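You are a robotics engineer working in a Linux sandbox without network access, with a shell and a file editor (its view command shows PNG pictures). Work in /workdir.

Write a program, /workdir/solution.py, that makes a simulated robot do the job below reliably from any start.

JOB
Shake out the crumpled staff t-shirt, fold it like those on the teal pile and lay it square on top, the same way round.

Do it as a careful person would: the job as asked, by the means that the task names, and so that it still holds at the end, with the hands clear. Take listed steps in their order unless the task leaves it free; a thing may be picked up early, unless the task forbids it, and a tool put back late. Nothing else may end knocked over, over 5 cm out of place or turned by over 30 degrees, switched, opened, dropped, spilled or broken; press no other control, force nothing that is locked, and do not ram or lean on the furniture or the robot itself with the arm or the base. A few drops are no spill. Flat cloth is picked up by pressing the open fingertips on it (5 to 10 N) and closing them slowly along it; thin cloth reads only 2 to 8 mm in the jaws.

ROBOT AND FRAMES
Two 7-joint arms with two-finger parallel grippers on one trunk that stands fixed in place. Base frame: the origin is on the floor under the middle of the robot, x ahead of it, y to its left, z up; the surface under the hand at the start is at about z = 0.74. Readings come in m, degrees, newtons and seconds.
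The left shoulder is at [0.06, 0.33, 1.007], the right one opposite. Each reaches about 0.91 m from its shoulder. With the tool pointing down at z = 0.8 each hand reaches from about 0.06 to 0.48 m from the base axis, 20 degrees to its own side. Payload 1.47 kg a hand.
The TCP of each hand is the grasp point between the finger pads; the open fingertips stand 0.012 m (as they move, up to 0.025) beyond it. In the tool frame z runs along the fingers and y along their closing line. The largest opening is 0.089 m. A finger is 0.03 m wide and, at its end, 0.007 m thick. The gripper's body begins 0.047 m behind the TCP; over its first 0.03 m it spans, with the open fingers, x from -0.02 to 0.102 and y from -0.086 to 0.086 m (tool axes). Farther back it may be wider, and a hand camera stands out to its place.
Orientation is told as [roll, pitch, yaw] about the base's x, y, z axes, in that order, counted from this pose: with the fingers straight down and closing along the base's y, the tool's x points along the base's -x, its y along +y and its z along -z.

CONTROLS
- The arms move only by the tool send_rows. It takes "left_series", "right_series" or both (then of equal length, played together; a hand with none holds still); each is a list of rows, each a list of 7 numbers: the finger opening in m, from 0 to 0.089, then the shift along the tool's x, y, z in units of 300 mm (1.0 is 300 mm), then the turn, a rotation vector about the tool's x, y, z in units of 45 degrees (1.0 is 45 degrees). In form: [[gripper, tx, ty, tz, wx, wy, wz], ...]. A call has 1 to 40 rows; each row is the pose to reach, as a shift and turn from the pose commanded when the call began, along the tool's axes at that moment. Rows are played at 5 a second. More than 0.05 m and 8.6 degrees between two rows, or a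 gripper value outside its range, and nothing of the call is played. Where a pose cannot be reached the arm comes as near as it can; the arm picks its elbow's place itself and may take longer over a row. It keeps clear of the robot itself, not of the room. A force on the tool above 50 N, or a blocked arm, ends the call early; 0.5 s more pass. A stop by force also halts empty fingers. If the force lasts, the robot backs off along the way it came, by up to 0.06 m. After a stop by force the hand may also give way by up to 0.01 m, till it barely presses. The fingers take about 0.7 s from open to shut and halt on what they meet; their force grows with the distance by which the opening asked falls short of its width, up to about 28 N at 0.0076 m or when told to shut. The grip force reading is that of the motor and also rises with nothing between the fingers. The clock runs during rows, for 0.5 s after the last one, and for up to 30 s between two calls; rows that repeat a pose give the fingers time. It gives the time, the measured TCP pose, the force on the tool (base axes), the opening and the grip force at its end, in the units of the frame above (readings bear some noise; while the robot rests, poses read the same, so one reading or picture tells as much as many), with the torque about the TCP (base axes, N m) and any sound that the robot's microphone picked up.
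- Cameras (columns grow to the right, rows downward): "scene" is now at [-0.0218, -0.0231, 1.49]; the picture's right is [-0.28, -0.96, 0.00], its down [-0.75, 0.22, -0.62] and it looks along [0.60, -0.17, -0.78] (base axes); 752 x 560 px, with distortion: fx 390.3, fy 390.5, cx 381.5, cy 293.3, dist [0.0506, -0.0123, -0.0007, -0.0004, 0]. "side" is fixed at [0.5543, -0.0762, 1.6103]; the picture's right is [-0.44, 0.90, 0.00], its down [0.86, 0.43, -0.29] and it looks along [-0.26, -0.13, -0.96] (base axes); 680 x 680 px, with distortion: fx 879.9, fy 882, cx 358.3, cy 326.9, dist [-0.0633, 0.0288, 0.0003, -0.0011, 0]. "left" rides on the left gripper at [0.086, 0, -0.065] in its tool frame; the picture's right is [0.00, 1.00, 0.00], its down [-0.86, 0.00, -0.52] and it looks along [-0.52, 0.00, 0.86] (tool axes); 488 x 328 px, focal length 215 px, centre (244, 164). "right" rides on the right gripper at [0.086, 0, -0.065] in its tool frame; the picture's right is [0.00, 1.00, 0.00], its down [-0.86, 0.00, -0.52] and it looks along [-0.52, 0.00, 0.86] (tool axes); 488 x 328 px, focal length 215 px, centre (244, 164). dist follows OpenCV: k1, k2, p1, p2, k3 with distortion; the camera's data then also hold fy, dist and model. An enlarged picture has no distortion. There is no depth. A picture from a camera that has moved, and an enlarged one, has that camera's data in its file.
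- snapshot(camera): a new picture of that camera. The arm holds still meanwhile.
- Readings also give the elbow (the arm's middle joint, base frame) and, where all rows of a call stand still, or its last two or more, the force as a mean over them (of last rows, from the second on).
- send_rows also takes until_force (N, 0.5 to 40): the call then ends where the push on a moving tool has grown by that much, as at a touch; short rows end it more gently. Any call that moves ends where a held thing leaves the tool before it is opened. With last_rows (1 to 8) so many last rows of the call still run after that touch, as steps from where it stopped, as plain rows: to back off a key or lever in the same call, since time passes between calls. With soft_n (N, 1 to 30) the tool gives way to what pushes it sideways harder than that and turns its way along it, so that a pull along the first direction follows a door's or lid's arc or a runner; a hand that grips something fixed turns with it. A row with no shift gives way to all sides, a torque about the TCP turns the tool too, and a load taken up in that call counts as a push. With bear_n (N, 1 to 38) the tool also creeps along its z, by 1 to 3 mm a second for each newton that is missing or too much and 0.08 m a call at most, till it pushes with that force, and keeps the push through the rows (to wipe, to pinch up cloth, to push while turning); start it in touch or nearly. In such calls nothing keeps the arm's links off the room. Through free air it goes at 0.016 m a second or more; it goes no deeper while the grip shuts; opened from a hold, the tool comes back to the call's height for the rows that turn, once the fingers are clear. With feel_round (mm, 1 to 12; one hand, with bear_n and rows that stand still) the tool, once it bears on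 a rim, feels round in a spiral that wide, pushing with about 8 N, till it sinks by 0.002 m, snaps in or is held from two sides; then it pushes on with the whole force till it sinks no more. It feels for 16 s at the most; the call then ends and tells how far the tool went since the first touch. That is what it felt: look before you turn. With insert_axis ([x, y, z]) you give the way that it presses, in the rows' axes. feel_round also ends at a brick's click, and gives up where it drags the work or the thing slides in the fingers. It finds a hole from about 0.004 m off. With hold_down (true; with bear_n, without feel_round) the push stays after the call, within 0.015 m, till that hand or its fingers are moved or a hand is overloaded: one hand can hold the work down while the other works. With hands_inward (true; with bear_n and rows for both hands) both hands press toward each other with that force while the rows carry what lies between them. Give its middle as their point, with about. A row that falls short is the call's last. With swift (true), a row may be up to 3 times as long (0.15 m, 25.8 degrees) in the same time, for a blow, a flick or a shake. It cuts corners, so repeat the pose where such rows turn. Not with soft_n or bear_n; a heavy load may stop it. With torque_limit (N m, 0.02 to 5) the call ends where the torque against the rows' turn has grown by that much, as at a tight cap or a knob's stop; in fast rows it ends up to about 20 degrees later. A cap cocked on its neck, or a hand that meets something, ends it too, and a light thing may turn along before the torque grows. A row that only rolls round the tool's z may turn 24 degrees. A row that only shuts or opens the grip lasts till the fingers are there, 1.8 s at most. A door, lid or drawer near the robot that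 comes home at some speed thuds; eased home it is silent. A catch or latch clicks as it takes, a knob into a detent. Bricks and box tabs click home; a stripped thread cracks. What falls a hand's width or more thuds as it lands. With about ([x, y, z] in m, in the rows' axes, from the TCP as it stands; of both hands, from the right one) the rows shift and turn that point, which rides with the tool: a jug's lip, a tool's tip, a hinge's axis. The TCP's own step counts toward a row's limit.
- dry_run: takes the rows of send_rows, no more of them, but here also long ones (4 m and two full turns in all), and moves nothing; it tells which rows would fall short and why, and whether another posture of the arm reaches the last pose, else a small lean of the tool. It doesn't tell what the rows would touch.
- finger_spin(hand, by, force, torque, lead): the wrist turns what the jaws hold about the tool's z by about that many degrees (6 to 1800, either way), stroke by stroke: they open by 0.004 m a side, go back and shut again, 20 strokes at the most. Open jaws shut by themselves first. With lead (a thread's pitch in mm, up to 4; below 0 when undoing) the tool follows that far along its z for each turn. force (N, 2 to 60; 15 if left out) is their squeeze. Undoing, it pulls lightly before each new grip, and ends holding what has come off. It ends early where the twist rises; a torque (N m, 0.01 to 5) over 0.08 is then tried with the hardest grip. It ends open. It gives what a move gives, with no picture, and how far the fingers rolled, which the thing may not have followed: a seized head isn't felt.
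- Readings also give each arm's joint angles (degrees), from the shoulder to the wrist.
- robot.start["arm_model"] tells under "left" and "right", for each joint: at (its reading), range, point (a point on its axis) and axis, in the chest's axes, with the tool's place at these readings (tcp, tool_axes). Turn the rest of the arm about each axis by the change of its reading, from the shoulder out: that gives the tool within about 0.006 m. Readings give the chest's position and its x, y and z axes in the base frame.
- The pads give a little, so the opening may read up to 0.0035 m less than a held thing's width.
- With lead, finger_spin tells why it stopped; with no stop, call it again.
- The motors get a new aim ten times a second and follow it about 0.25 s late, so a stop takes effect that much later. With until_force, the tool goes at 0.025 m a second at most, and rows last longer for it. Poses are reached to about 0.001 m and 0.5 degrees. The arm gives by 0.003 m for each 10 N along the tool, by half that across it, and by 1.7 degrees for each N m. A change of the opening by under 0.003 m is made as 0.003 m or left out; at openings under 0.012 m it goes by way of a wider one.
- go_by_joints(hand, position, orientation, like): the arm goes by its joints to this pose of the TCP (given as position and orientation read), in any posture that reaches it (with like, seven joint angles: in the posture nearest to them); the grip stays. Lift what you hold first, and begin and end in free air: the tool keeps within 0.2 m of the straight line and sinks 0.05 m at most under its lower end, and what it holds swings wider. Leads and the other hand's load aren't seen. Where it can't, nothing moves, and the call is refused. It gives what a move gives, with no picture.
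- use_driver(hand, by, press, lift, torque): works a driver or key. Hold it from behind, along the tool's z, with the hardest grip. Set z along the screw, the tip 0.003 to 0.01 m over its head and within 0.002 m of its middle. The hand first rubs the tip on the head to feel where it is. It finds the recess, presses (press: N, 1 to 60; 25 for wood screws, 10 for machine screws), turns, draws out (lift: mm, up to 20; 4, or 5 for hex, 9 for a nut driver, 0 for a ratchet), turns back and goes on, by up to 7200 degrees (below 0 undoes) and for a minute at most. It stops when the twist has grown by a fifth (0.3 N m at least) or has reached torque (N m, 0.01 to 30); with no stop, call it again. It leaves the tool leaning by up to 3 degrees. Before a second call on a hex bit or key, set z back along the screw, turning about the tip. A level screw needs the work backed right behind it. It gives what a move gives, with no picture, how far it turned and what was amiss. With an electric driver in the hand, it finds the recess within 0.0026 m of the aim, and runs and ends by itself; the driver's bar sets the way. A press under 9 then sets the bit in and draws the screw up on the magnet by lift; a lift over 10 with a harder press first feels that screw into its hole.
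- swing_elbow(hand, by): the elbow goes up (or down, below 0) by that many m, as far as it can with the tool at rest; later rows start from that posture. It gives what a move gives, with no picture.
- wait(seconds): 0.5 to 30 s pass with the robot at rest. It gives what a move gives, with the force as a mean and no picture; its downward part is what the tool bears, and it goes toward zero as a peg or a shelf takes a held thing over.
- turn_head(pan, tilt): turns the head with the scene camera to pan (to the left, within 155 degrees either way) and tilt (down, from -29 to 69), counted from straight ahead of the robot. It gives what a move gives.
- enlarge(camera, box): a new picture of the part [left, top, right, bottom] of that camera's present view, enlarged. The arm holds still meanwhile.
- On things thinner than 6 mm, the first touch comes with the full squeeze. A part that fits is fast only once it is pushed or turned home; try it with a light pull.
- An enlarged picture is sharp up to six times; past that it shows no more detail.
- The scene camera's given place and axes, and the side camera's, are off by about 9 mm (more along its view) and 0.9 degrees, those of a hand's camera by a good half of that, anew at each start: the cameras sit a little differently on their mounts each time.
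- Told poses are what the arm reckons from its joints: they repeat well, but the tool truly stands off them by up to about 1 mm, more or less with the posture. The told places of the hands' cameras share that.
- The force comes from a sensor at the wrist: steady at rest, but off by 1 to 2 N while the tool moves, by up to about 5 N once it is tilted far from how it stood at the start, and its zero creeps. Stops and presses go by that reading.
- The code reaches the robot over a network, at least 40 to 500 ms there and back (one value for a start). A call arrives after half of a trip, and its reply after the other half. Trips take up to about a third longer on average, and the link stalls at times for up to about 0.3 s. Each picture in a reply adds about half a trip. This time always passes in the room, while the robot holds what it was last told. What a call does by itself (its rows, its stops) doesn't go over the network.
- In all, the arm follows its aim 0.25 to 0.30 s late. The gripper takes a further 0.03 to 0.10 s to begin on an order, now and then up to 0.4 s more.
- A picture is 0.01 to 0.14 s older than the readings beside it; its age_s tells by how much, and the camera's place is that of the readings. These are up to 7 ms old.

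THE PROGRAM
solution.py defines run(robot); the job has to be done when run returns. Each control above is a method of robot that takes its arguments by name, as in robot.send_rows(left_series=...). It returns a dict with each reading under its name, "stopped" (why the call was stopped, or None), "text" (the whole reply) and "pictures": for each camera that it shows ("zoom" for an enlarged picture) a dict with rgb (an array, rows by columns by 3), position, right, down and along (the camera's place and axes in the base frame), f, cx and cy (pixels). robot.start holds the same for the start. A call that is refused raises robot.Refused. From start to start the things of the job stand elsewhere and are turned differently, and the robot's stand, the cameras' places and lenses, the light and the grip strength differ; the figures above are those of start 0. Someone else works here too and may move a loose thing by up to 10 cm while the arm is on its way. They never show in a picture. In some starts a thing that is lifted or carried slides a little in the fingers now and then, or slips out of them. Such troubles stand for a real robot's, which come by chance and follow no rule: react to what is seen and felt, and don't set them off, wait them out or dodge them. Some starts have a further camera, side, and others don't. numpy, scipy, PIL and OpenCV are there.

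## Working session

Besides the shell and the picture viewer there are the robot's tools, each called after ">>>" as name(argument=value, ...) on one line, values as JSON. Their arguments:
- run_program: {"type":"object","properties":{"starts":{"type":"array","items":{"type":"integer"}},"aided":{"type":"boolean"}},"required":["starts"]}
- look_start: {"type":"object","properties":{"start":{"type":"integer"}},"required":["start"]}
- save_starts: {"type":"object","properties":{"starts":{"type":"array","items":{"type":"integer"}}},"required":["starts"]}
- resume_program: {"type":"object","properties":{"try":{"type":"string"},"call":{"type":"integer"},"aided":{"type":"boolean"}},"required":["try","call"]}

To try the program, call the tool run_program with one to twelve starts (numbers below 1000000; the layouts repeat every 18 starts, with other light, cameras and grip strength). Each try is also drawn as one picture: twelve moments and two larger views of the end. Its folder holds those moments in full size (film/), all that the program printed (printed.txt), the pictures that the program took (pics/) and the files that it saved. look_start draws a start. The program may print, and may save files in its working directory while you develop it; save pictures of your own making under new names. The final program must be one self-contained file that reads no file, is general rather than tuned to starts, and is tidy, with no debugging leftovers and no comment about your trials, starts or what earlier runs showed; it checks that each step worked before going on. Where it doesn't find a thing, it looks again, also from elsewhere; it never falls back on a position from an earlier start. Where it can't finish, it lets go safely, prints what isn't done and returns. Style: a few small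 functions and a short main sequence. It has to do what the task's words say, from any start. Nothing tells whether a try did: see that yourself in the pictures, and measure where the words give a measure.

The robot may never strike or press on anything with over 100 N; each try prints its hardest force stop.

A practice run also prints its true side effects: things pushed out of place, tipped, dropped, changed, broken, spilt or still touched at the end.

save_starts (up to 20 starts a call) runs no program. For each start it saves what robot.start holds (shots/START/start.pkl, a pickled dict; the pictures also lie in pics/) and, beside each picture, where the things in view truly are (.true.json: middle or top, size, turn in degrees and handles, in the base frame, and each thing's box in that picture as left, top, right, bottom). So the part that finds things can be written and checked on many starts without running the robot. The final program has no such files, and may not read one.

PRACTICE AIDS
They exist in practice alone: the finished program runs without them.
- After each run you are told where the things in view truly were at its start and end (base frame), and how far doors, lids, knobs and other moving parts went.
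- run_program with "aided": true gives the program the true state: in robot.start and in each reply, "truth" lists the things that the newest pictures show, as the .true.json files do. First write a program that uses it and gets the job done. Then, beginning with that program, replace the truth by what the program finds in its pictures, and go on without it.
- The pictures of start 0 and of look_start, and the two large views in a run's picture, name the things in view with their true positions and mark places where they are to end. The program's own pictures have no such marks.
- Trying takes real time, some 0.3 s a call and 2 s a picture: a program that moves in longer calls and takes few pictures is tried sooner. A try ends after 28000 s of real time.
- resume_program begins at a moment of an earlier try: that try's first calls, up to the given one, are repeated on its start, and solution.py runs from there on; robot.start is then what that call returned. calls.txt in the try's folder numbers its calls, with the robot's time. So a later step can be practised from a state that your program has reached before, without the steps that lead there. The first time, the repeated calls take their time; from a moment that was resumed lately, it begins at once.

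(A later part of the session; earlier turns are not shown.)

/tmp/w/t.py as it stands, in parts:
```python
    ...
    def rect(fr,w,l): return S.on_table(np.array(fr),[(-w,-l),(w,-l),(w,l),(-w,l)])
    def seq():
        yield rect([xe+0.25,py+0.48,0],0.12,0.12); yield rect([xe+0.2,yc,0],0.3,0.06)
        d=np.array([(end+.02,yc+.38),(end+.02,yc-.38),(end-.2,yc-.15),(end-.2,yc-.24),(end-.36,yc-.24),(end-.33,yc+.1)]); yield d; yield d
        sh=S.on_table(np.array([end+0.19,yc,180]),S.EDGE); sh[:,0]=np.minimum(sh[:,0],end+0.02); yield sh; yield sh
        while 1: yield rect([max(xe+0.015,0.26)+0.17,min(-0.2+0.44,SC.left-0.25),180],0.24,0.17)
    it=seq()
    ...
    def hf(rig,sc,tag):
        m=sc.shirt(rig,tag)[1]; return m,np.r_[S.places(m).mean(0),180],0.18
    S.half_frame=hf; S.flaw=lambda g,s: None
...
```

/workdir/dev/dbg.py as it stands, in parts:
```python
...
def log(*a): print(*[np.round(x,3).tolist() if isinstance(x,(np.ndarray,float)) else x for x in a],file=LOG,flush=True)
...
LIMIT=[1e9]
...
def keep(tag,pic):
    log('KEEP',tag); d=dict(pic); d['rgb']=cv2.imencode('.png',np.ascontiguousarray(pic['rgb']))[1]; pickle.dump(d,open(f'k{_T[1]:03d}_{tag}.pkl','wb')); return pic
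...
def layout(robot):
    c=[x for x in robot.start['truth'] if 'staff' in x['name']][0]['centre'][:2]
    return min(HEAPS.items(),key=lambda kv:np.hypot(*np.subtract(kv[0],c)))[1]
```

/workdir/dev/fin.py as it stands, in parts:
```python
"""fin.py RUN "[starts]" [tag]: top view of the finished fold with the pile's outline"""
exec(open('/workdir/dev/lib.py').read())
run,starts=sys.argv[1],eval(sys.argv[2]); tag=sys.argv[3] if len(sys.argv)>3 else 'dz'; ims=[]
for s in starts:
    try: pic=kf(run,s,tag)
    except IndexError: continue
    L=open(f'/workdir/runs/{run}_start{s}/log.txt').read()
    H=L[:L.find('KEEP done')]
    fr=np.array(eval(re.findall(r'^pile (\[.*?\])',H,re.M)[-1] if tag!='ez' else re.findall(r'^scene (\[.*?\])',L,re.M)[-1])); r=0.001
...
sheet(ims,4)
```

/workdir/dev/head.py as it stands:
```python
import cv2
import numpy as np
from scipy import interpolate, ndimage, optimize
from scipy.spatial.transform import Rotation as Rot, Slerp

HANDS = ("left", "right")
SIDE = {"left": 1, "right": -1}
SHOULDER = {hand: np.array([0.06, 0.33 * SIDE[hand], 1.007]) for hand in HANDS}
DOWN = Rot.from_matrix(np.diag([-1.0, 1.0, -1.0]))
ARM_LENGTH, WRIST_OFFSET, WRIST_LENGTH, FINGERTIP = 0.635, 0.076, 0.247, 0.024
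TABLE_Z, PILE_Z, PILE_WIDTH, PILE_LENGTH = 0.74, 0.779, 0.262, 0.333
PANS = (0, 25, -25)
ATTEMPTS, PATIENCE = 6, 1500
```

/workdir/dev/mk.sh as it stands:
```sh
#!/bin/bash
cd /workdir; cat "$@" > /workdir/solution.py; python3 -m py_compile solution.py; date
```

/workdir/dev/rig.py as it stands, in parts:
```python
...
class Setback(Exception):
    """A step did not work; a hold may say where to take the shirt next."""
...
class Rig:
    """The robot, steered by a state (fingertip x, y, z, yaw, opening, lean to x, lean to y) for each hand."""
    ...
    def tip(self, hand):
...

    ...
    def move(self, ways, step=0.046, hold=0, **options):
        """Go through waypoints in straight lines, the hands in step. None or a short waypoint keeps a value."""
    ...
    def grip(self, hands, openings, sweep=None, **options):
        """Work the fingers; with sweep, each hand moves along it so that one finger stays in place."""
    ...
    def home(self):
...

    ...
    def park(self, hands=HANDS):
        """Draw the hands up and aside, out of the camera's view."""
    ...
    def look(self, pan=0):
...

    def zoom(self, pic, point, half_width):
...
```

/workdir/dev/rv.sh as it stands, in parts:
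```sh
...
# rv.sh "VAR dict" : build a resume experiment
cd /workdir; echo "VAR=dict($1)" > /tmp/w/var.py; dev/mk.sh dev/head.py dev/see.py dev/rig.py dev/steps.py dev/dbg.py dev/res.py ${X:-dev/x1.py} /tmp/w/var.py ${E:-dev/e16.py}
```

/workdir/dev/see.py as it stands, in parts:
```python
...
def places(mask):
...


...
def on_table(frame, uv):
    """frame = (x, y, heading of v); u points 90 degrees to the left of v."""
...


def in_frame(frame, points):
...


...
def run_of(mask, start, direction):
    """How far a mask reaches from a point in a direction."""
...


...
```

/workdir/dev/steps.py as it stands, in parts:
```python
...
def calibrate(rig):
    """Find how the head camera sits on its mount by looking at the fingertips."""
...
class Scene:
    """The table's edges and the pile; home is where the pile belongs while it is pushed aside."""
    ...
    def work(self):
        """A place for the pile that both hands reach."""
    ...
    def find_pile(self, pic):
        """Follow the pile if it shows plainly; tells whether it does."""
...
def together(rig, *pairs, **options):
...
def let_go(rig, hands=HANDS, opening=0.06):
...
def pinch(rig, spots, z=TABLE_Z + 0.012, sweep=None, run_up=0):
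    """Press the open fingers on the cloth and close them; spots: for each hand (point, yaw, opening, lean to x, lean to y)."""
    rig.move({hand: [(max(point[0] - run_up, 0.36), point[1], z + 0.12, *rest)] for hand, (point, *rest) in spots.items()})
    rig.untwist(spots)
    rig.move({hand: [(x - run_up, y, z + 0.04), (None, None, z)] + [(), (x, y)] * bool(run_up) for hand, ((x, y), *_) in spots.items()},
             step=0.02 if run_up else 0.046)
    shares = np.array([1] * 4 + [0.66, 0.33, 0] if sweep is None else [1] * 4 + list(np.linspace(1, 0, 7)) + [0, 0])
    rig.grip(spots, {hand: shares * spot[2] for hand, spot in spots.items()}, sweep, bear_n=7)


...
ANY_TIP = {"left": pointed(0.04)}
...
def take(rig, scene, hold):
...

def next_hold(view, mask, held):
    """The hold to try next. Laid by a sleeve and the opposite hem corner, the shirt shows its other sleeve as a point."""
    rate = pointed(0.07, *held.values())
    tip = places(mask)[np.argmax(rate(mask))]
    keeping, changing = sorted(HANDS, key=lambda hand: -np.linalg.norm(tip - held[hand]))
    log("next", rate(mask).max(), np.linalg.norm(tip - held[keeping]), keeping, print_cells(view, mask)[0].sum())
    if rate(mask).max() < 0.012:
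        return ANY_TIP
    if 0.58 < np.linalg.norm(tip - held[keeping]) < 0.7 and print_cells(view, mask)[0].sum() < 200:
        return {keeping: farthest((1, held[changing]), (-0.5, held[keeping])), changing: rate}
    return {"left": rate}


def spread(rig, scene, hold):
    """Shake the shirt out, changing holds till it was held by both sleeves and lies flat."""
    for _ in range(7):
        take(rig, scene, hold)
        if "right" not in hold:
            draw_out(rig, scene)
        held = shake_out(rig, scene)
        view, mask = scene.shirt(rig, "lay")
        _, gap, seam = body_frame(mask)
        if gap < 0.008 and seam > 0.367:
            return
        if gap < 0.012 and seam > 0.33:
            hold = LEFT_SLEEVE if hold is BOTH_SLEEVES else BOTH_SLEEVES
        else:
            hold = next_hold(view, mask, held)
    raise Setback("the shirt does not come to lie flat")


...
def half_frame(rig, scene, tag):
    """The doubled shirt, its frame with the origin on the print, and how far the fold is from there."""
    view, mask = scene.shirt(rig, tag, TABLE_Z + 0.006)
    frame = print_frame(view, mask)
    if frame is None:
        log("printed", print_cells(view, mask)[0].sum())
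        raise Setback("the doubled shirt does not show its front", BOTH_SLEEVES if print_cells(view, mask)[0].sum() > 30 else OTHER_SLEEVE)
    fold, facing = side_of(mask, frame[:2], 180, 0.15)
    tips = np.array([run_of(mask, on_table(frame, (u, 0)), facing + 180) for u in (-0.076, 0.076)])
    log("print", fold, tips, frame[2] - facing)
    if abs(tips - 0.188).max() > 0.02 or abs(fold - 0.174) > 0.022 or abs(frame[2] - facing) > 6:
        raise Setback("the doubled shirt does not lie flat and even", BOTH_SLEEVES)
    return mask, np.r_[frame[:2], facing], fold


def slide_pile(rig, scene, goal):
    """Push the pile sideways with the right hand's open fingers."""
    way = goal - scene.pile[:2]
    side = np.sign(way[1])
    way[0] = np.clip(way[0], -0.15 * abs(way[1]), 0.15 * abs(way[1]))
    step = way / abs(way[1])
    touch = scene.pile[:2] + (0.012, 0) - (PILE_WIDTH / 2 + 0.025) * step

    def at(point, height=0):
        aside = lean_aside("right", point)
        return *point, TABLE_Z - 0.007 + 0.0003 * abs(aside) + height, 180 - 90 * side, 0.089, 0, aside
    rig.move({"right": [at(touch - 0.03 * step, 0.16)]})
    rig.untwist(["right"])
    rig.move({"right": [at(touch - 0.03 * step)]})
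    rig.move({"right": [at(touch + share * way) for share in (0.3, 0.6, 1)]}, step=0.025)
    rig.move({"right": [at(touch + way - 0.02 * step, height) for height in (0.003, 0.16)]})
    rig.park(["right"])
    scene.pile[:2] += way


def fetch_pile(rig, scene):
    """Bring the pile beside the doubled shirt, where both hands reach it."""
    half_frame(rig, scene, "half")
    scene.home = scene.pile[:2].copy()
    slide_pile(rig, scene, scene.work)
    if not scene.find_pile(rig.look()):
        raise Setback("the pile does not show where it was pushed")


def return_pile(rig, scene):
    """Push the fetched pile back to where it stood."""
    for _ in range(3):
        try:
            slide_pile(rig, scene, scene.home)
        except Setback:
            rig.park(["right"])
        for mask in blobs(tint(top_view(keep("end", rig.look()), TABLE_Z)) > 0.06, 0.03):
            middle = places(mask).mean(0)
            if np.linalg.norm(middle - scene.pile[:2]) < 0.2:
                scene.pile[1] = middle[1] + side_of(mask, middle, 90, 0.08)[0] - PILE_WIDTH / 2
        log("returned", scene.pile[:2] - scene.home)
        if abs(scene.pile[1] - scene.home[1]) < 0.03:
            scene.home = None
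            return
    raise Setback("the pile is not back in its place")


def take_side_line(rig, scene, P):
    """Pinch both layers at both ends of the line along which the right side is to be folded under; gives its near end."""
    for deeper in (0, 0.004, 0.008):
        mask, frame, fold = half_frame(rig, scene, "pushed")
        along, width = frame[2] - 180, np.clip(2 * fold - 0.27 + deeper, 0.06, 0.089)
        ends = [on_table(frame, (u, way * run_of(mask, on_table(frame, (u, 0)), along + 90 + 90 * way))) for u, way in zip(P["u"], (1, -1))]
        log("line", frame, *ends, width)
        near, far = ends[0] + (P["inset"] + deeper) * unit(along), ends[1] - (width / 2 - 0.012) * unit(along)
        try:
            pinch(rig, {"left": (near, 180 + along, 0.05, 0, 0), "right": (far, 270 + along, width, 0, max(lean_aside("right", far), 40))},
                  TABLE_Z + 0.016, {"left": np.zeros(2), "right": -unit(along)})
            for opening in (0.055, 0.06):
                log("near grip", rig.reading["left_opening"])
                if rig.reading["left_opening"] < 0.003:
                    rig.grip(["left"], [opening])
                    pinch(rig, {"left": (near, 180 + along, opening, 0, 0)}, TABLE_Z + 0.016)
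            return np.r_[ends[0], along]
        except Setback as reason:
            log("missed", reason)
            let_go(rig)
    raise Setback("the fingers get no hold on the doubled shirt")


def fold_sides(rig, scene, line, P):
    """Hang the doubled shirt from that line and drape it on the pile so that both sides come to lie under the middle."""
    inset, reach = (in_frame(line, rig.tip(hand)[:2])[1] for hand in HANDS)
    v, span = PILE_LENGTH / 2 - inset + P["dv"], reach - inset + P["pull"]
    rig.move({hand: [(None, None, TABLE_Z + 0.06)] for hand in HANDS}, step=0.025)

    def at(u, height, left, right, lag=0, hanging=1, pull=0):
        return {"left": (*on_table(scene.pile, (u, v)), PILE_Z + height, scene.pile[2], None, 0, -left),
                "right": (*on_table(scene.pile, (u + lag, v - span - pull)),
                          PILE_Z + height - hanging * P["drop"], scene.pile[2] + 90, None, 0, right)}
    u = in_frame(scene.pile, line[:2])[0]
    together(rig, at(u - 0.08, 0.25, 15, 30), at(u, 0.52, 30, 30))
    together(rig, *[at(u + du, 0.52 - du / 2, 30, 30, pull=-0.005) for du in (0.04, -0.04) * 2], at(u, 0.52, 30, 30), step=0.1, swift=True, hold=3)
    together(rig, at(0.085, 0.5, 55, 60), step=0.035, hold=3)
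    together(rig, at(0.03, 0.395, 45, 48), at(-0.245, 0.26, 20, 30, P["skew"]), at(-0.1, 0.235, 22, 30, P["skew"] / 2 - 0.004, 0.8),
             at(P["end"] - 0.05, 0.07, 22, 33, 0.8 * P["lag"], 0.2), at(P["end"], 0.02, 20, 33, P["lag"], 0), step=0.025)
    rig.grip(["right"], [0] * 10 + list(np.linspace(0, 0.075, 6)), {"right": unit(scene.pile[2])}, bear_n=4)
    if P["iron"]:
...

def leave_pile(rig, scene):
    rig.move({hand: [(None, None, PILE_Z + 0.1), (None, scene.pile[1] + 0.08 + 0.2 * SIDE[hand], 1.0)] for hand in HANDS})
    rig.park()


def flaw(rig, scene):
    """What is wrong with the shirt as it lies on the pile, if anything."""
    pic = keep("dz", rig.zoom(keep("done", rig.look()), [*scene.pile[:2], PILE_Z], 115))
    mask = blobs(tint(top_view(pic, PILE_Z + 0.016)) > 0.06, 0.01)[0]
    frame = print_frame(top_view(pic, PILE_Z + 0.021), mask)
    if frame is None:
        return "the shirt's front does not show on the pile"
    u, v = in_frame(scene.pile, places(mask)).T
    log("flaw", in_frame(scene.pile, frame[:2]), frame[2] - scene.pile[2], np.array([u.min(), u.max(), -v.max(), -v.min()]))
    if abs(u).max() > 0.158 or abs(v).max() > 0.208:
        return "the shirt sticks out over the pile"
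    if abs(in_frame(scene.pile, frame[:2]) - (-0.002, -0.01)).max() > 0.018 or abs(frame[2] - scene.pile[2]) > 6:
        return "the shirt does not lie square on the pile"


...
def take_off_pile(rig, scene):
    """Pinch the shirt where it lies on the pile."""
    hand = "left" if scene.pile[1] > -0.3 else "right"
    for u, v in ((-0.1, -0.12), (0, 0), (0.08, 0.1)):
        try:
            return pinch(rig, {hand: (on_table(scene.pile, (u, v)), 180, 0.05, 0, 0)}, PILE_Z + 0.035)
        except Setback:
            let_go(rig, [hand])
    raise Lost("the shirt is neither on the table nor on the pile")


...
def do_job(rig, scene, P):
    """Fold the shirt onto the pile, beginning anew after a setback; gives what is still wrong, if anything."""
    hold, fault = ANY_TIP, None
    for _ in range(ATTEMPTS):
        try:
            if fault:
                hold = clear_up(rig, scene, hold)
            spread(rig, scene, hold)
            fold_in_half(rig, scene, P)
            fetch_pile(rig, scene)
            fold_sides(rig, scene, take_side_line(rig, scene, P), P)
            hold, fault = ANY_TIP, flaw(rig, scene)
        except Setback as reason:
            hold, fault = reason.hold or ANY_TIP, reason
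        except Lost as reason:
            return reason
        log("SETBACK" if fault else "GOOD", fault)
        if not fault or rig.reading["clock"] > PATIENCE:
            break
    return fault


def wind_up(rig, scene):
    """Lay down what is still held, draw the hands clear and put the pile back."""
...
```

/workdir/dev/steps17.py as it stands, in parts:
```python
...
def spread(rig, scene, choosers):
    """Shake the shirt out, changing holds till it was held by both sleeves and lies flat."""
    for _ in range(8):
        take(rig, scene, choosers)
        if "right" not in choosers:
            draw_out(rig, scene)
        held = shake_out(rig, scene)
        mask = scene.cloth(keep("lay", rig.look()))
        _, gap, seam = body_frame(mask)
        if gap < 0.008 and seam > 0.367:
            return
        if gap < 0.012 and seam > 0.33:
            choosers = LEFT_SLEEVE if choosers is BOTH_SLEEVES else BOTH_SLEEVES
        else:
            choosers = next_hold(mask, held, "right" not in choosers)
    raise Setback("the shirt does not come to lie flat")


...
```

```bash
cd /workdir && for s in 153 154; do grep -B3 "SETBACK the left" runs/018_start$s/log.txt | grep -v "TRUE\|OTHER" | cut -c1-100; done; echo; for f in runs/018_*; do grep -A6 "KEEP take" $f/log.txt | grep -m3 "send_rows.*\] F.* o0.00" | cut -c1-140 | head -2; done; echo; for p in 014_start78 015_start106 016_start110 017_start134 012_start13 013_start60; do echo == $p; grep -B3 -m1 "SETBACK the .* holds no\|^Traceback" runs/$p/log.txt | grep -v "TRUE\|OTHER" | cut -c1-210; done
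```

```text
126 send_rows 361.1 r7 | l [0.447, 0.23, 0.752] F[0.2, 0.2, -0.6] o0.0485 | r [0.22, -0.6, 1.079] F[
127 send_rows 368.9 r51 | l [0.449, 0.229, 0.746] F[-0.3, -0.1, 7.0] o0.0079 | r [0.22, -0.6, 1.079]
128 send_rows 373.6 r45 | l [0.453, -0.139, 1.426] F[0.0, 0.3, -0.6] o0.0 | r [0.22, -0.6, 1.079] F[
SETBACK the left hand holds no cloth
131 send_rows 319.9 r4 | l [0.566, 0.339, 0.752] F[0.0, 0.3, 0.4] o0.0503 | r [0.223, -0.602, 1.082]
132 send_rows 327.4 r68 | l [0.569, 0.338, 0.743] F[-0.7, 0.0, 6.6] o0.0059 | r [0.223, -0.602, 1.08
133 send_rows 332.7 r58 | l [0.422, -0.018, 1.526] F[-2.8, 0.0, -1.9] o0.0 | r [0.223, -0.602, 1.082
SETBACK the left hand holds no cloth

17 send_rows 30.4 r38 | l [0.505, -0.05, 0.744] F[0.7, 1.4, 7.2] o0.006 | r [0.222, -0.599, 1.083] F[-0.1, -0.4, -0.4] o0.0496  J [39, 36, 1
18 send_rows 35.7 r81 | l [0.423, -0.266, 1.525] F[0.3, 0.1, -1.4] o0.006 | r [0.222, -0.599, 1.083] F[0.1, -0.1, -0.4] o0.0496  J [51, 12, 
17 send_rows 34.0 r87 | l [0.377, 0.099, 0.743] F[-0.1, 0.7, 7.6] o0.0075 | r [0.221, -0.601, 1.077] F[0.3, -0.3, -0.1] o0.0496  J [35, 8, 0
18 send_rows 39.3 r80 | l [0.426, -0.119, 1.525] F[0.3, -0.3, -1.2] o0.0071 | r [0.221, -0.601, 1.077] F[0.3, -0.3, 0.2] o0.0496  J [34, -6,
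16 send_rows 31.9 r73 | l [0.33, 0.369, 0.742] F[0.5, 0.1, 7.1] o0.0065 | r [0.221, -0.6, 1.079] F[-0.1, 0.0, -0.1] o0.0497  J [-24, -10, 18
17 send_rows 37.9 r86 | l [0.42, 0.079, 1.526] F[0.2, 0.6, -1.3] o0.0059 | r [0.221, -0.6, 1.079] F[-0.1, 0.1, 0.1] o0.0497  J [-19, -26, 24
17 send_rows 33.8 r79 | l [0.432, -0.089, 0.744] F[-0.3, 1.4, 7.8] o0.0066 | r [0.218, -0.6, 1.079] F[-0.1, -0.3, 0.1] o0.0497  J [46, 32, 2
18 send_rows 39.1 r88 | l [0.427, -0.267, 1.525] F[-0.3, -0.6, -1.4] o0.0063 | r [0.218, -0.6, 1.079] F[-0.2, -0.2, 0.1] o0.0497  J [51, 13,
17 send_rows 33.4 r93 | l [0.584, -0.045, 0.744] F[1.4, 0.4, 5.9] o0.0067 | r [0.223, -0.601, 1.081] F[0.0, 0.0, -0.2] o0.0497  J [34, 46, 1
18 send_rows 39.3 r84 | l [0.503, -0.25, 1.525] F[0.1, 1.9, 0.7] o0.0067 | r [0.223, -0.601, 1.081] F[0.2, -0.2, -0.3] o0.0497  J [48, 21, 5
17 send_rows 37.2 r78 | l [0.452, -0.055, 0.744] F[0.0, 1.3, 7.8] o0.0077 | r [0.22, -0.6, 1.079] F[-0.2, 0.0, -0.2] o0.0497  J [44, 30, 0, 
18 send_rows 42.4 r82 | l [0.455, -0.222, 1.525] F[-0.3, 0.8, -1.3] o0.0077 | r [0.22, -0.6, 1.079] F[-0.2, 0.1, 0.0] o0.0497  J [47, 7, 8, 
17 send_rows 32.7 r79 | l [0.432, 0.302, 0.741] F[-1.4, 0.3, 8.5] o0.0059 | r [0.221, -0.6, 1.079] F[0.0, 0.0, 0.1] o0.0496  J [37, 7, -32, 
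18 send_rows 37.7 r66 | l [0.421, -0.014, 1.528] F[-3.0, -0.2, -2.6] o0.0059 | r [0.221, -0.6, 1.079] F[-0.3, -0.2, 0.2] o0.0496  J [44, -15
17 send_rows 34.8 r93 | l [0.44, 0.067, 0.742] F[0.8, 1.4, 6.9] o0.0076 | r [0.222, -0.601, 1.078] F[0.2, -0.2, 0.5] o0.0497  J [22, 18, 11,
18 send_rows 40.2 r92 | l [0.426, -0.218, 1.525] F[0.7, -0.4, -2.9] o0.0048 | r [0.222, -0.601, 1.078] F[0.0, -0.3, 0.3] o0.0497  J [30, 4, 
17 send_rows 38.9 r91 | l [0.511, -0.038, 0.743] F[1.5, 0.9, 5.8] o0.0065 | r [0.22, -0.599, 1.081] F[-0.1, -0.1, -0.1] o0.0497  J [38, 36, 
18 send_rows 44.3 r73 | l [0.451, -0.215, 1.526] F[0.6, -0.3, -1.0] o0.0065 | r [0.22, -0.599, 1.081] F[-0.3, -0.1, -0.3] o0.0497  J [44, 6,
17 send_rows 37.8 r66 | l [0.491, -0.07, 0.742] F[-0.5, 1.5, 7.4] o0.0059 | r [0.223, -0.601, 1.078] F[-0.1, 0.1, 0.1] o0.0497  J [42, 37, 0
18 send_rows 42.9 r76 | l [0.501, -0.21, 1.526] F[-0.1, 0.1, -1.2] o0.0059 | r [0.223, -0.601, 1.078] F[-0.1, 0.2, 0.0] o0.0497  J [44, 12, 
17 send_rows 36.8 r64 | l [0.398, 0.219, 0.743] F[0.7, 1.2, 7.0] o0.0073 | r [0.221, -0.599, 1.078] F[-0.1, -0.1, 0.0] o0.0497  J [-24, 4, 4
18 send_rows 42.9 r88 | l [0.429, -0.018, 1.525] F[-0.8, 0.7, -1.1] o0.0073 | r [0.221, -0.599, 1.078] F[0.2, -0.1, -0.1] o0.0497  J [-21, -
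17 send_rows 35.8 r98 | l [0.62, -0.044, 0.744] F[0.9, 1.0, 7.1] o0.0077 | r [0.222, -0.6, 1.08] F[0.4, -0.2, -0.1] o0.0496  J [33, 53, 1, -
18 send_rows 41.3 r79 | l [0.499, -0.247, 1.523] F[-2.0, -0.9, -1.1] o0.0077 | r [0.222, -0.6, 1.08] F[0.3, -0.2, -0.3] o0.0496  J [48, 19, 

== 014_start78
untwist refused right
35 send_rows 112.7 r12 | l [0.721, 0.573, 0.754] F[0.1, -0.4, -0.2] o0.0388 | r [0.659, 0.136, 0.752] F[0.3, -0.3, 0.0] o0.0411 
36 send_rows 117.4 r55 | l [0.722, 0.574, 0.743] F[-1.1, -0.8, 7.0] o0.0044 | r [0.661, 0.138, 0.744] F[-1.0, -1.1, 7.1] o0.0 
SETBACK the right hand holds no cloth
== 015_start106
61 send_rows 161.1 r27 | l [0.272, 0.118, 0.798] F[0.4, 0.4, -0.1] o0.0039 | r [0.558, 0.152, 0.793] F[-0.9, 0.2, 0.1] o0.0031  J [6, -22, 42, 26, 41, 12]
62 send_rows 164.4 r39 | l [0.248, 0.118, 1.298] F[1.2, -1.6, -1.7] o0.0036 | r [0.539, 0.127, 1.264] F[-1.5, 0.5, -0.8] o0.0031  J [13, -35, 2, 31, 11, 3]
63 send_rows 166.2 r26 | l [0.249, 0.118, 1.3] F[0.3, -1.7, -0.4] o0.0 | r [0.563, 0.124, 1.263] F[-0.3, 0.1, -1.3] o0.0031 stopped in row 2 (left hand): the force on the tool changed by as much as was asked; t
SETBACK the left hand holds no cloth
== 016_start110
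59 send_rows 178.0 r90 | l [0.418, 0.464, 0.9] F[0.1, 0.1, -0.2] o0.0036 | r [0.514, -0.068, 0.744] F[-0.3, 0.0, 6.8] o0.0053  J [17, -17, -35, 28, 27, 1]
60 send_rows 182.8 r51 | l [0.427, 0.314, 1.34] F[0.4, 0.2, -0.6] o0.0036 | r [0.427, -0.224, 1.336] F[-0.9, 0.2, -1.4] o0.0012  J [27, -18, -14, 18, -16, -1]
61 send_rows 185.7 r31 | l [0.425, 0.368, 1.339] F[0.5, 1.2, -1.1] o0.0036 | r [0.425, -0.278, 1.342] F[-0.4, 0.2, -0.4] o0.0 stopped in row 2 (right hand): the held thing left the tool; the commanded pose is n
SETBACK the right hand holds no cloth
== 017_start134
60 send_rows 172.6 r13 | l [0.727, 0.189, 0.752] F[-0.3, 0.0, 0.0] o0.0416 | r [0.746, -0.209, 0.753] F[-0.3, 0.6, 0.3] o0.0392  J [12, 55, 0, 10, 59, 0]
61 send_rows 180.4 r129 | l [0.729, 0.189, 0.745] F[0.4, 0.5, 6.7] o0.0059 | r [0.748, -0.208, 0.745] F[-1.1, 0.0, 6.9] o0.0066  J [12, 55, 0, 10, 61, 0]
62 send_rows 182.3 r25 | l [0.725, 0.195, 0.844] F[-0.3, 0.2, 0.1] o0.0 | r [0.742, -0.202, 0.843] F[-0.5, 0.4, -0.3] o0.0056 stopped in row 4 (left hand): the held thing left the tool; the commanded pose is no
SETBACK the left hand holds no cloth
== 012_start13
49 go_by_joints 136.3 r2 | l [0.722, 0.274, 0.871] F[0.4, 0.2, -0.5] o0.0387 | r [0.754, -0.165, 0.871] F[0.4, -0.3, -0.3] o0.0393 
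50 send_rows 137.9 r6 | l [0.722, 0.274, 0.751] F[0.0, 0.1, -0.4] o0.0387 | r [0.755, -0.166, 0.751] F[0.1, -0.3, -0.2] o0.0393 
51 send_rows 141.4 r43 | l [0.726, 0.274, 0.744] F[2.0, 0.3, 6.7] o0.0 | r [0.757, -0.165, 0.744] F[0.7, 0.2, 6.9] o0.0036 
Traceback (most recent call last):
== 013_start60
16 send_rows 30.8 r76 | l [0.335, 0.369, 0.743] F[-0.2, 0.1, 6.8] o0.0072 | r [0.221, -0.601, 1.079] F[0.2, 0.2, -0.4] o0.0496 
17 send_rows 36.7 r83 | l [0.426, 0.089, 1.526] F[-1.4, -0.2, -4.5] o0.0068 | r [0.221, -0.601, 1.079] F[0.3, -0.1, 0.0] o0.0496 
18 send_rows 38.3 r39 | l [0.419, 0.088, 1.53] F[-1.4, -0.6, -2.2] o0.0 | r [0.221, -0.601, 1.079] F[-0.1, 0.1, -0.4] o0.0496 stopped in row 5 (left hand): the held thing left the tool; the commanded pose is no
Traceback (most recent call last):
```

```bash
cd /workdir && cat > /tmp/w/mv.py <<'E'
exec(open('/workdir/dev/lib.py').read())
for d in sorted(glob.glob(f'/workdir/runs/{sys.argv[1]}_*')):
    L=open(d+'/log.txt').read()
    if 'KEEP ez' not in L: continue
    def st(H):
        T=re.findall(r'TRUE (\[\[.*?\]\]) (\[.*?\]) (\S+) (\S+) C (\[\[.*?\]\]) (\[.*?\])',H)[-1]; return np.array(eval(T[4]))[:,:2],np.array(eval(T[1]))[:2],T[3]
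    O=re.findall(r'OTHER folded teal t-shirt (\[.*?\]) (\S+)',L); C,n,top=st(L)
    c=np.array(eval(O[-2][0]))[:2]; yaw=float(O[-2][1])+90; fr=np.r_[c,180+yaw]
    C=in_frame(fr,C)*(1,-1); near=C[C[:,1]<0]; far=C[C[:,1]>0]; near=near[np.argsort(near[:,0])]; far=far[np.argsort(far[:,0])]
    print(d[-3:],'near',(near*1000).round().astype(int).tolist(),'far',(far*1000).round().astype(int).tolist(),'neck',(in_frame(fr,n)*(1000,-1000)).round(),top,'pile moved',((c-eval(O[0][0])[:2])*1000).round(),yaw,((np.array(eval(O[-1][0]))-eval(O[1][0]))[:2]*1000).round(),O[-1][1])
E
python3 /tmp/w/mv.py 018; cp /tmp/w/mv.py dev/endtru.py; python3 dev/fin.py 018 "[151,158,159,161,148,155,150,160]" ez
```

```text
148 near [[-125, -196], [136, -185]] far [[-153, 124], [150, 111]] neck [  3. 139.] 0.82 pile moved [ 3. -4.] 1.0 [5. 6.] -91.0
150 near [[-116, -188], [149, -190]] far [[-132, 147], [175, 96]] neck [  5. 151.] 0.819 pile moved [0. 0.] 1.0 [0. 0.] -91.0
151 near [[-134, -199], [128, -190]] far [[-138, 138], [152, 96]] neck [  5. 149.] 0.822 pile moved [-5. -2.] 0.0 [-5.  7.] -91.0
155 near [[-118, -195], [131, -194]] far [[-127, 151], [160, 101]] neck [ 10. 152.] 0.816 pile moved [ 7. -4.] 1.0 [8. 6.] -91.0
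158 near [[-113, -189], [138, -201]] far [[-131, 144], [152, 114]] neck [ 15. 153.] 0.817 pile moved [0. 0.] 1.0 [0. 0.] -91.0
159 near [[-127, -213], [129, -207]] far [[-133, 137], [156, 85]] neck [ 15. 146.] 0.821 pile moved [0. 0.] 1.0 [0. 0.] -91.0
160 near [[-110, -197], [144, -183]] far [[-127, 147], [155, 137]] neck [ 21. 144.] 0.826 pile moved [0. 0.] 1.0 [0. 0.] -91.0
161 near [[-120, -195], [127, -206]] far [[-114, 157], [169, 100]] neck [ 36. 153.] 0.824 pile moved [0. 0.] 1.0 [0. 0.] -91.0
```

View /workdir/dev/m.png

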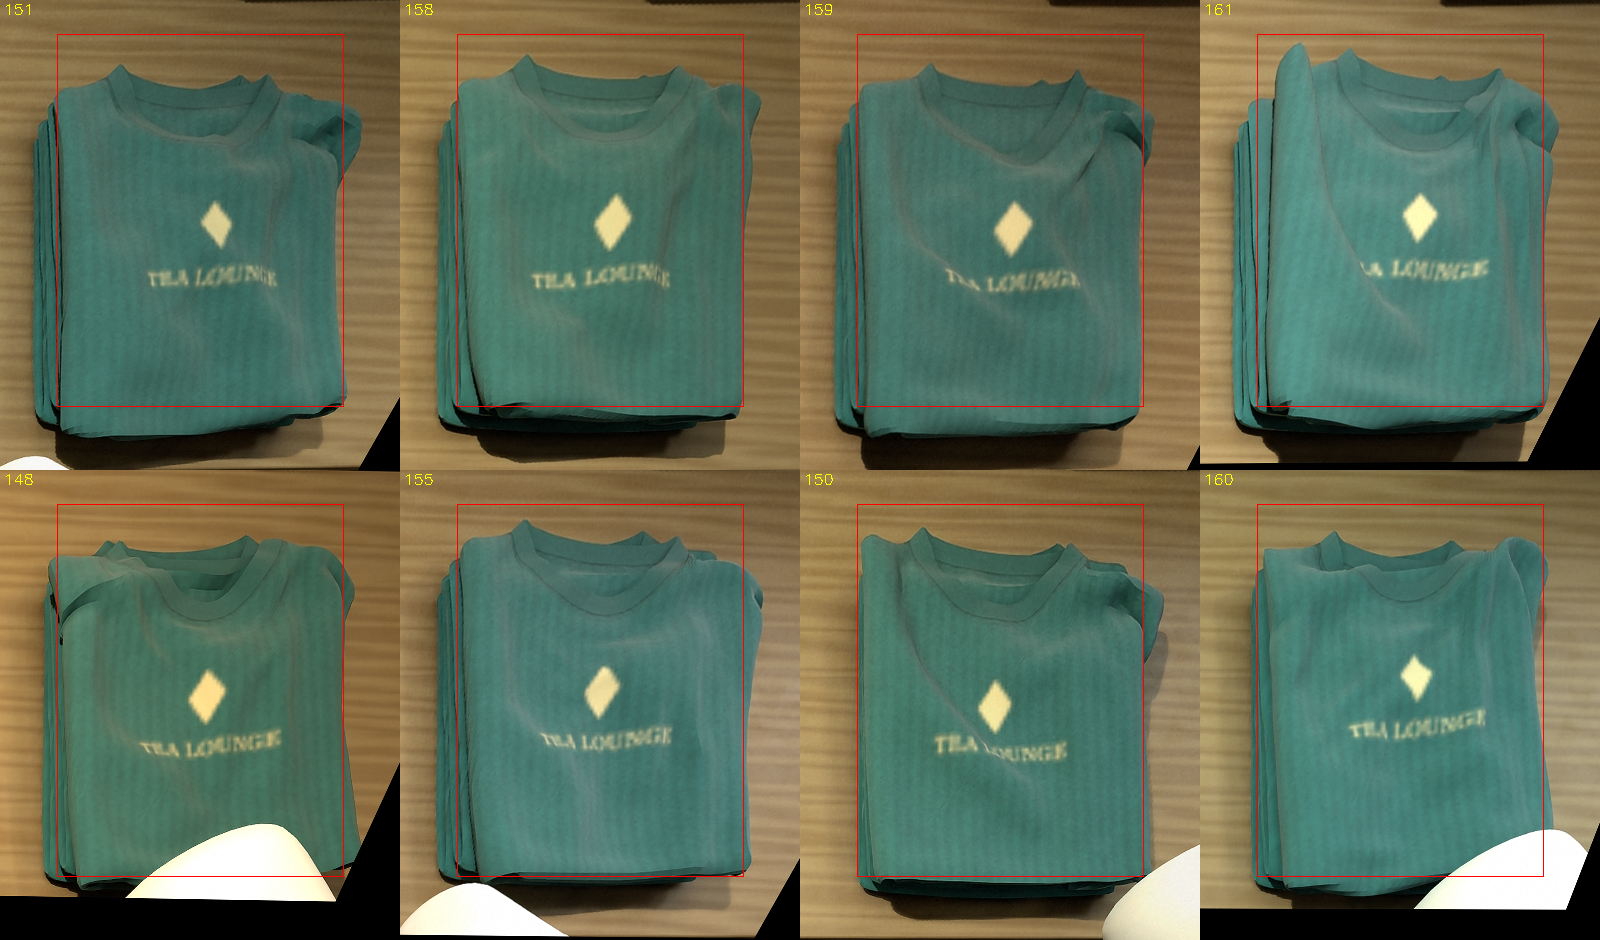

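```bash
cd /workdir && cp dev/steps.py dev/steps18.py && python3 - <<'E'
s=open('dev/steps.py').read()
a=s.index('def take_side_line'); b=s.index('def leave_pile')
s=s[:a]+'''def take_side_line(rig, scene, P):
    """Pinch both layers at two points of the line along which the right side is to be folded under; gives its near end."""
    for deeper in (0, 0.004, 0.008):
        mask, frame = half_frame(rig, scene, "pushed")
        line = np.r_[on_table(frame, (P["u"], run_of(mask, on_table(frame, (P["u"], 0)), frame[2]))), frame[2] - 180]
        points = {"left": on_table(line, (0, 0.011 + deeper)), "right": on_table(line, (0, P["d"] - deeper))}
        log("line", frame, line[:2], points["right"], 0)
        try:
            thin = HANDS
            for openings in ({"left": 0.05, "right": 0.06}, {"left": 0.055, "right": 0.07}, {"left": 0.06, "right": 0.08}):
                pinch(rig, {hand: (points[hand], frame[2], openings[hand], 0, 0) for hand in thin}, TABLE_Z + 0.016)
                log("grips", *[rig.reading[hand + "_opening"] * 1000 for hand in HANDS])
                thin = [hand for hand in HANDS if rig.reading[hand + "_opening"] < 0.003]
                if not thin:
                    return line
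                rig.grip(thin, [0.05])
        except Setback as reason:
            log("missed", reason)
        let_go(rig)
    raise Setback("the fingers get no hold on the doubled shirt")


def fold_sides(rig, scene, line, P):
    """Hang the doubled shirt from that line and drape it on the pile so that both sides come to lie under the middle."""
    inset, reach = (in_frame(line, rig.tip(hand)[:2])[1] for hand in HANDS)
    v, span = PILE_LENGTH / 2 - inset + P["dv"], reach - inset + 0.002
    rig.move({hand: [(None, None, TABLE_Z + 0.06)] for hand in HANDS}, step=0.025)

    def at(u, height, left, right, lag=0, slack=0):
        return {"left": (*on_table(scene.pile, (u, v)), PILE_Z + height, scene.pile[2], None, 0, -left),
                "right": (*on_table(scene.pile, (u + lag, v - span + slack)), PILE_Z + height, scene.pile[2], None, 0, right)}
    u = in_frame(scene.pile, line[:2])[0]
    together(rig, at(u - 0.08, 0.25, 15, 30), at(u, 0.52, 30, 30))
    if P["shake"]:
        together(rig, *[at(u + du, 0.52 - du / 2, 30, 30, slack=0.005) for du in (0.04, -0.04) * 2], at(u, 0.52, 30, 30), step=0.1, swift=True, hold=3)
    together(rig, at(0.085, 0.5, 55, 60), step=0.035, hold=3)
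    together(rig, at(0.03, 0.395, 45, 48), at(P["turn"], 0.26, 20, 30, P["skew"]), at(-0.1, 0.235, 22, 30, P["skew"] / 2),
             at(P["end"] - 0.05, 0.07, 22, 33), at(P["end"], 0.02, 20, 33), step=0.025)
    rig.grip(HANDS, [0.03])
    leave_pile(rig, scene)


'''+s[b:]
s=s.replace("    return mask, np.r_[frame[:2], facing], fold\n","    return mask, np.r_[frame[:2], facing]\n")
s=s.replace('''"""The doubled shirt, its frame with the origin on the print, and how far the fold is from there."""''','''"""The doubled shirt, and its frame with the origin on the print."""''')
s=s.replace("abs(fold - 0.174) > 0.022","abs(fold - 0.18) > 0.018")
s=s.replace('''    rig.move({"right": [at(touch - 0.03 * step)]})
    rig.move({"right": [at(touch + share * way) for share in (0.3, 0.6, 1)]}, step=0.025)
    rig.move({"right": [at(touch + way - 0.02 * step, height) for height in (0.003, 0.16)]})
    rig.park(["right"])
    scene.pile[:2] += way
''','''    rig.move({"right": [at(touch - 0.03 * step, 0.075)]})
    if not rig.move({"right": [at(touch - 0.03 * step)]}, until_force=10):
        rig.move({"right": [at(touch + share * way) for share in (0.3, 0.6, 1)]}, step=0.025)
        rig.move({"right": [at(touch + way - 0.02 * step, height) for height in (0.003, 0.16)]})
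        scene.pile[:2] += way
    rig.park(["right"])
''')
s=s.replace('''    slide_pile(rig, scene, scene.work)
    if not scene.find_pile(rig.look()):
        raise Setback("the pile does not show where it was pushed")
''','''    for _ in range(3):
        if abs(scene.pile[1] - scene.work[1]) > 0.02:
            slide_pile(rig, scene, scene.work)
        if scene.find_pile(rig.look()) and abs(scene.pile[1] - scene.work[1]) < 0.03:
            return
    raise Setback("the pile does not come beside the shirt")
''')
s=s.replace("for u, v in ((-0.1, -0.12), (0, 0), (0.08, 0.1)):","for u, v in ((0, -0.168), (-0.1, -0.12), (0, 0), (0.08, 0.1)):")
s=s.replace('''    if 0.58 < np.linalg.norm(tip - held[keeping]) < 0.7 and print_cells''','''    if shortcut and 0.58 < np.linalg.norm(tip - held[keeping]) < 0.7 and print_cells''')
s=s.replace("def next_hold(view, mask, held):","def next_hold(view, mask, held, shortcut):")
s=s.replace("hold = next_hold(view, mask, held)",'hold = next_hold(view, mask, held, "right" not in hold)')
s=s.replace("for _ in range(7):\n        take(rig, scene, hold)","for _ in range(8):\n        take(rig, scene, hold)")
s=s.replace("hold, fault = ANY_TIP, flaw(rig, scene)","hold, fault = ANY_TIP, flaw(rig, scene) or P['force'].pop()")
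s=s.replace("abs(in_frame(scene.pile, frame[:2]) - (-0.002, -0.01)).max() > 0.018","abs(in_frame(scene.pile, frame[:2]) - (-0.003, -0.02)).max() > 0.018")
open('dev/steps.py','w').write(s)
E
cat > dev/e17.py <<'E'
def run(robot):
    g=Rig(robot); k=layout(robot); L=[0,1,2,3,5,6,8,10,12,13,4,17]; i=L.index(k)
    P=dict(skew=(0.038,0.05)[i%2],shake=i//2%2,mid=0.369,u=0.146,end=0.119,dv=0.012,d=0.265,turn=-0.265,force=[None]*9+['forced'])
    log(k,P)
    try:
        g.home(); calibrate(g); g.park()
        sc=Scene(g); LIMIT[0]=720
        fault=do_job(g,sc,P); wind_up(g,sc); log('END',fault)
        keep('ez',g.zoom(g.look(),[*sc.pile[:2],PILE_Z],115))
    except Exception as e:
        log(traceback.format_exc()); print('EXC',repr(e)[:150]); keep('exc',g.look())
E
python3 - <<'E'
s=open('/workdir/dev/steps.py').read()
s=s.replace("hold, fault = ANY_TIP, flaw(rig, scene) or P['force'].pop()","forced = P['force'].pop()\n            hold, fault = ANY_TIP, flaw(rig, scene) or forced")
open('/workdir/dev/steps.py','w').write(s)
s=open('/tmp/w/t.py').read().replace("return m,np.r_[S.places(m).mean(0),180],0.18","return m,np.r_[S.places(m).mean(0),180]")
s=s.replace("        while 1: yield rect(","        while 1: yield rect(")
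open('/tmp/w/t.py','w').write(s)
E
sed "s/force=\[None\]\*9+\['forced'\]/force=[None]*9/" dev/e17.py > /tmp/w/e17n.py; dev/mk.sh dev/head.py dev/see.py dev/rig.py dev/steps.py dev/dbg.py /tmp/w/e17n.py; cd /tmp/w && time python3 t.py "[0,6,12,10]"; cat /workdir/dev/fake2.py | head -60
```

```text
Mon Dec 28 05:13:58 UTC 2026
0 189.7 {('arms', 'take_side_line'): -0.035} ['GOOD None\n', 'returned [0.0, 0.004]\n', 'END None\n']
6 158.3 {('wall', 'take'): 0.001, ('wall', 'shake_out'): 0.001, ('arms', 'take_side_line'): -0.029} ['GOOD None\n', 'returned [0.0, 0.008]\n', 'END None\n']
EXC Setback('the pile is not back in its place')
12 211.1 {('arms', 'take_side_line'): -0.018, ('arms', 'fold_sides'): -0.018} ['returned [0.0, -0.079]\n', 'returned [0.0, -0.079]\n', 'returned [0.0, -0.079]\n']
10 164.8 {('wall', 'take'): 0.003, ('wall', 'shake_out'): 0.003, ('arms', 'take_side_line'): -0.029} ['GOOD None\n', 'returned [0.0, -0.006]\n', 'END None\n']
"""kinematic stand-in with a painted top view: checks row limits, reach, shoulder clearance, hand distance"""
import sys; sys.path[:0]=['/workdir','/workdir/dev']
import solution as S, fake, numpy as np, cv2, pickle, glob
from scipy.spatial.transform import Rotation as Rot
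def paint(poly):
    m=np.zeros(S.MAP_X.shape,np.uint8); q=np.stack([(poly[:,1]-S.MAP_Y[0,0])/S.CELL,(poly[:,0]-S.MAP_X[0,0])/S.CELL],1)
    cv2.fillPoly(m,[np.round(q).astype(np.int32)],1); return m>0
def seg(a,b,c,d):
    t=np.linspace(0,1,15)[:,None]; P=a+t*(b-a); Q=c+t*(d-c); return np.linalg.norm(P[:,None]-Q[None],axis=2).min()
def links(h,tcp,ax):
    z=ax.apply([0,0,1]); w=tcp-0.247*z; s=S.SHOULDER[h]; o=s-w; o-=z*(o@z); j=w+0.076*o/np.linalg.norm(o)
    d=np.linalg.norm(j-s); a=(0.298**2-0.351**2+d*d)/(2*d); e=(j-s)/d; up=np.array([0,0,1.])-e*e[2]; up/=np.linalg.norm(up)
    el=s+a*e+up*np.sqrt(max(0.298**2-a*a,0))
    return [(tcp-0.05*z,w-0.04*z),(w,j),(j,el),(el,s)],d
class Check:
    def __init__(s): s.w={}
    def note(s,key,val,tag):
        if (key,tag) not in s.w or val<s.w[key,tag]: s.w[key,tag]=val
def watch(chk):
    play=S.Rig.play
    def p(self,paths,**kw):
        import inspect; names=[f.function for f in inspect.stack()]; tag=[n for n in names if n not in('p','move','together','grip','pinch','park','grasp')][0]
        for i in range(len(next(iter(paths.values())))):
            L={}
            for h in S.HANDS:
                tcp,ax=paths[h][i][:2] if h in paths else self.pose(h)
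                L[h],d=links(h,tcp,ax); chk.note('reach',0.645-d,tag)
                if tcp[2]<1.15: chk.note('base',np.linalg.norm(tcp[:2]-S.SHOULDER[h][:2])-0.21,tag)
                yaw=S.heading(ax.apply([1,0,0])); chk.note('wall',self.wall-max(tcp[0]+ax.apply([x,y,-0.07])[0] for x in(-0.02,0.11) for y in(-0.086,0.086)),tag)
            chk.note('arms',min(seg(*a,*b) for a in L['left'] for b in L['right'])-0.14,tag)
        return play(self,paths,**kw)
    S.Rig.play=p; return play
S.PILE={0:(.475,-.574),1:(.425,-.424),2:(.475,-.524),3:(.475,-.474),4:(.425,-.424),5:(.425,-.424),6:(.425,-.224),7:(.475,-.574),8:(.575,-.574),9:(.525,-.524),10:(.425,-.324),11:(.425,-.524),12:(.625,-.624),13:(.525,-.474),16:(.425,-.324),17:(.575,-.574)}
real	0m19.276s
user	0m18.761s
sys	0m0.338s
```

```bash
cd /workdir && python3 - <<'E'
s=open('dev/steps.py').read()
s=s.replace('''    rig.move({hand: [(max(point[0] - run_up, 0.36), point[1], z + 0.12, *rest)] for hand, (point, *rest) in spots.items()})
''','''    ahead = max(0.36 - min(spot[0][0] for spot in spots.values()), -run_up)
    rig.move({hand: [(x + ahead, y, z + 0.12, *rest)] for hand, ((x, y), *rest) in spots.items()})
''')
open('dev/steps.py','w').write(s)
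E
dev/mk.sh dev/head.py dev/see.py dev/rig.py dev/steps.py dev/dbg.py /tmp/w/e17n.py; cd /tmp/w && python3 t.py "[0,6,8,10,1]"
```

```text
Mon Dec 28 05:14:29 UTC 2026
0 189.9 {('arms', 'take_side_line'): 0.005} ['GOOD None\n', 'returned [0.0, 0.004]\n', 'END None\n']
6 158.3 {('wall', 'take'): 0.001, ('wall', 'shake_out'): 0.001} ['GOOD None\n', 'returned [0.0, 0.008]\n', 'END None\n']
8 191.4 {('arms', 'take_side_line'): 0.004, ('arms', 'fold_sides'): 0.004} ['GOOD None\n', 'returned [0.0, -0.004]\n', 'END None\n']
10 164.8 {('wall', 'take'): 0.003, ('wall', 'shake_out'): 0.003} ['GOOD None\n', 'returned [0.0, -0.006]\n', 'END None\n']
1 182.7 {} ['GOOD None\n', 'returned [0.0, -0.02]\n', 'END None\n']
```

```bash
cd /workdir && dev/mk.sh dev/head.py dev/see.py dev/rig.py dev/steps.py dev/dbg.py dev/e17.py
```

```text
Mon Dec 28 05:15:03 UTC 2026
```

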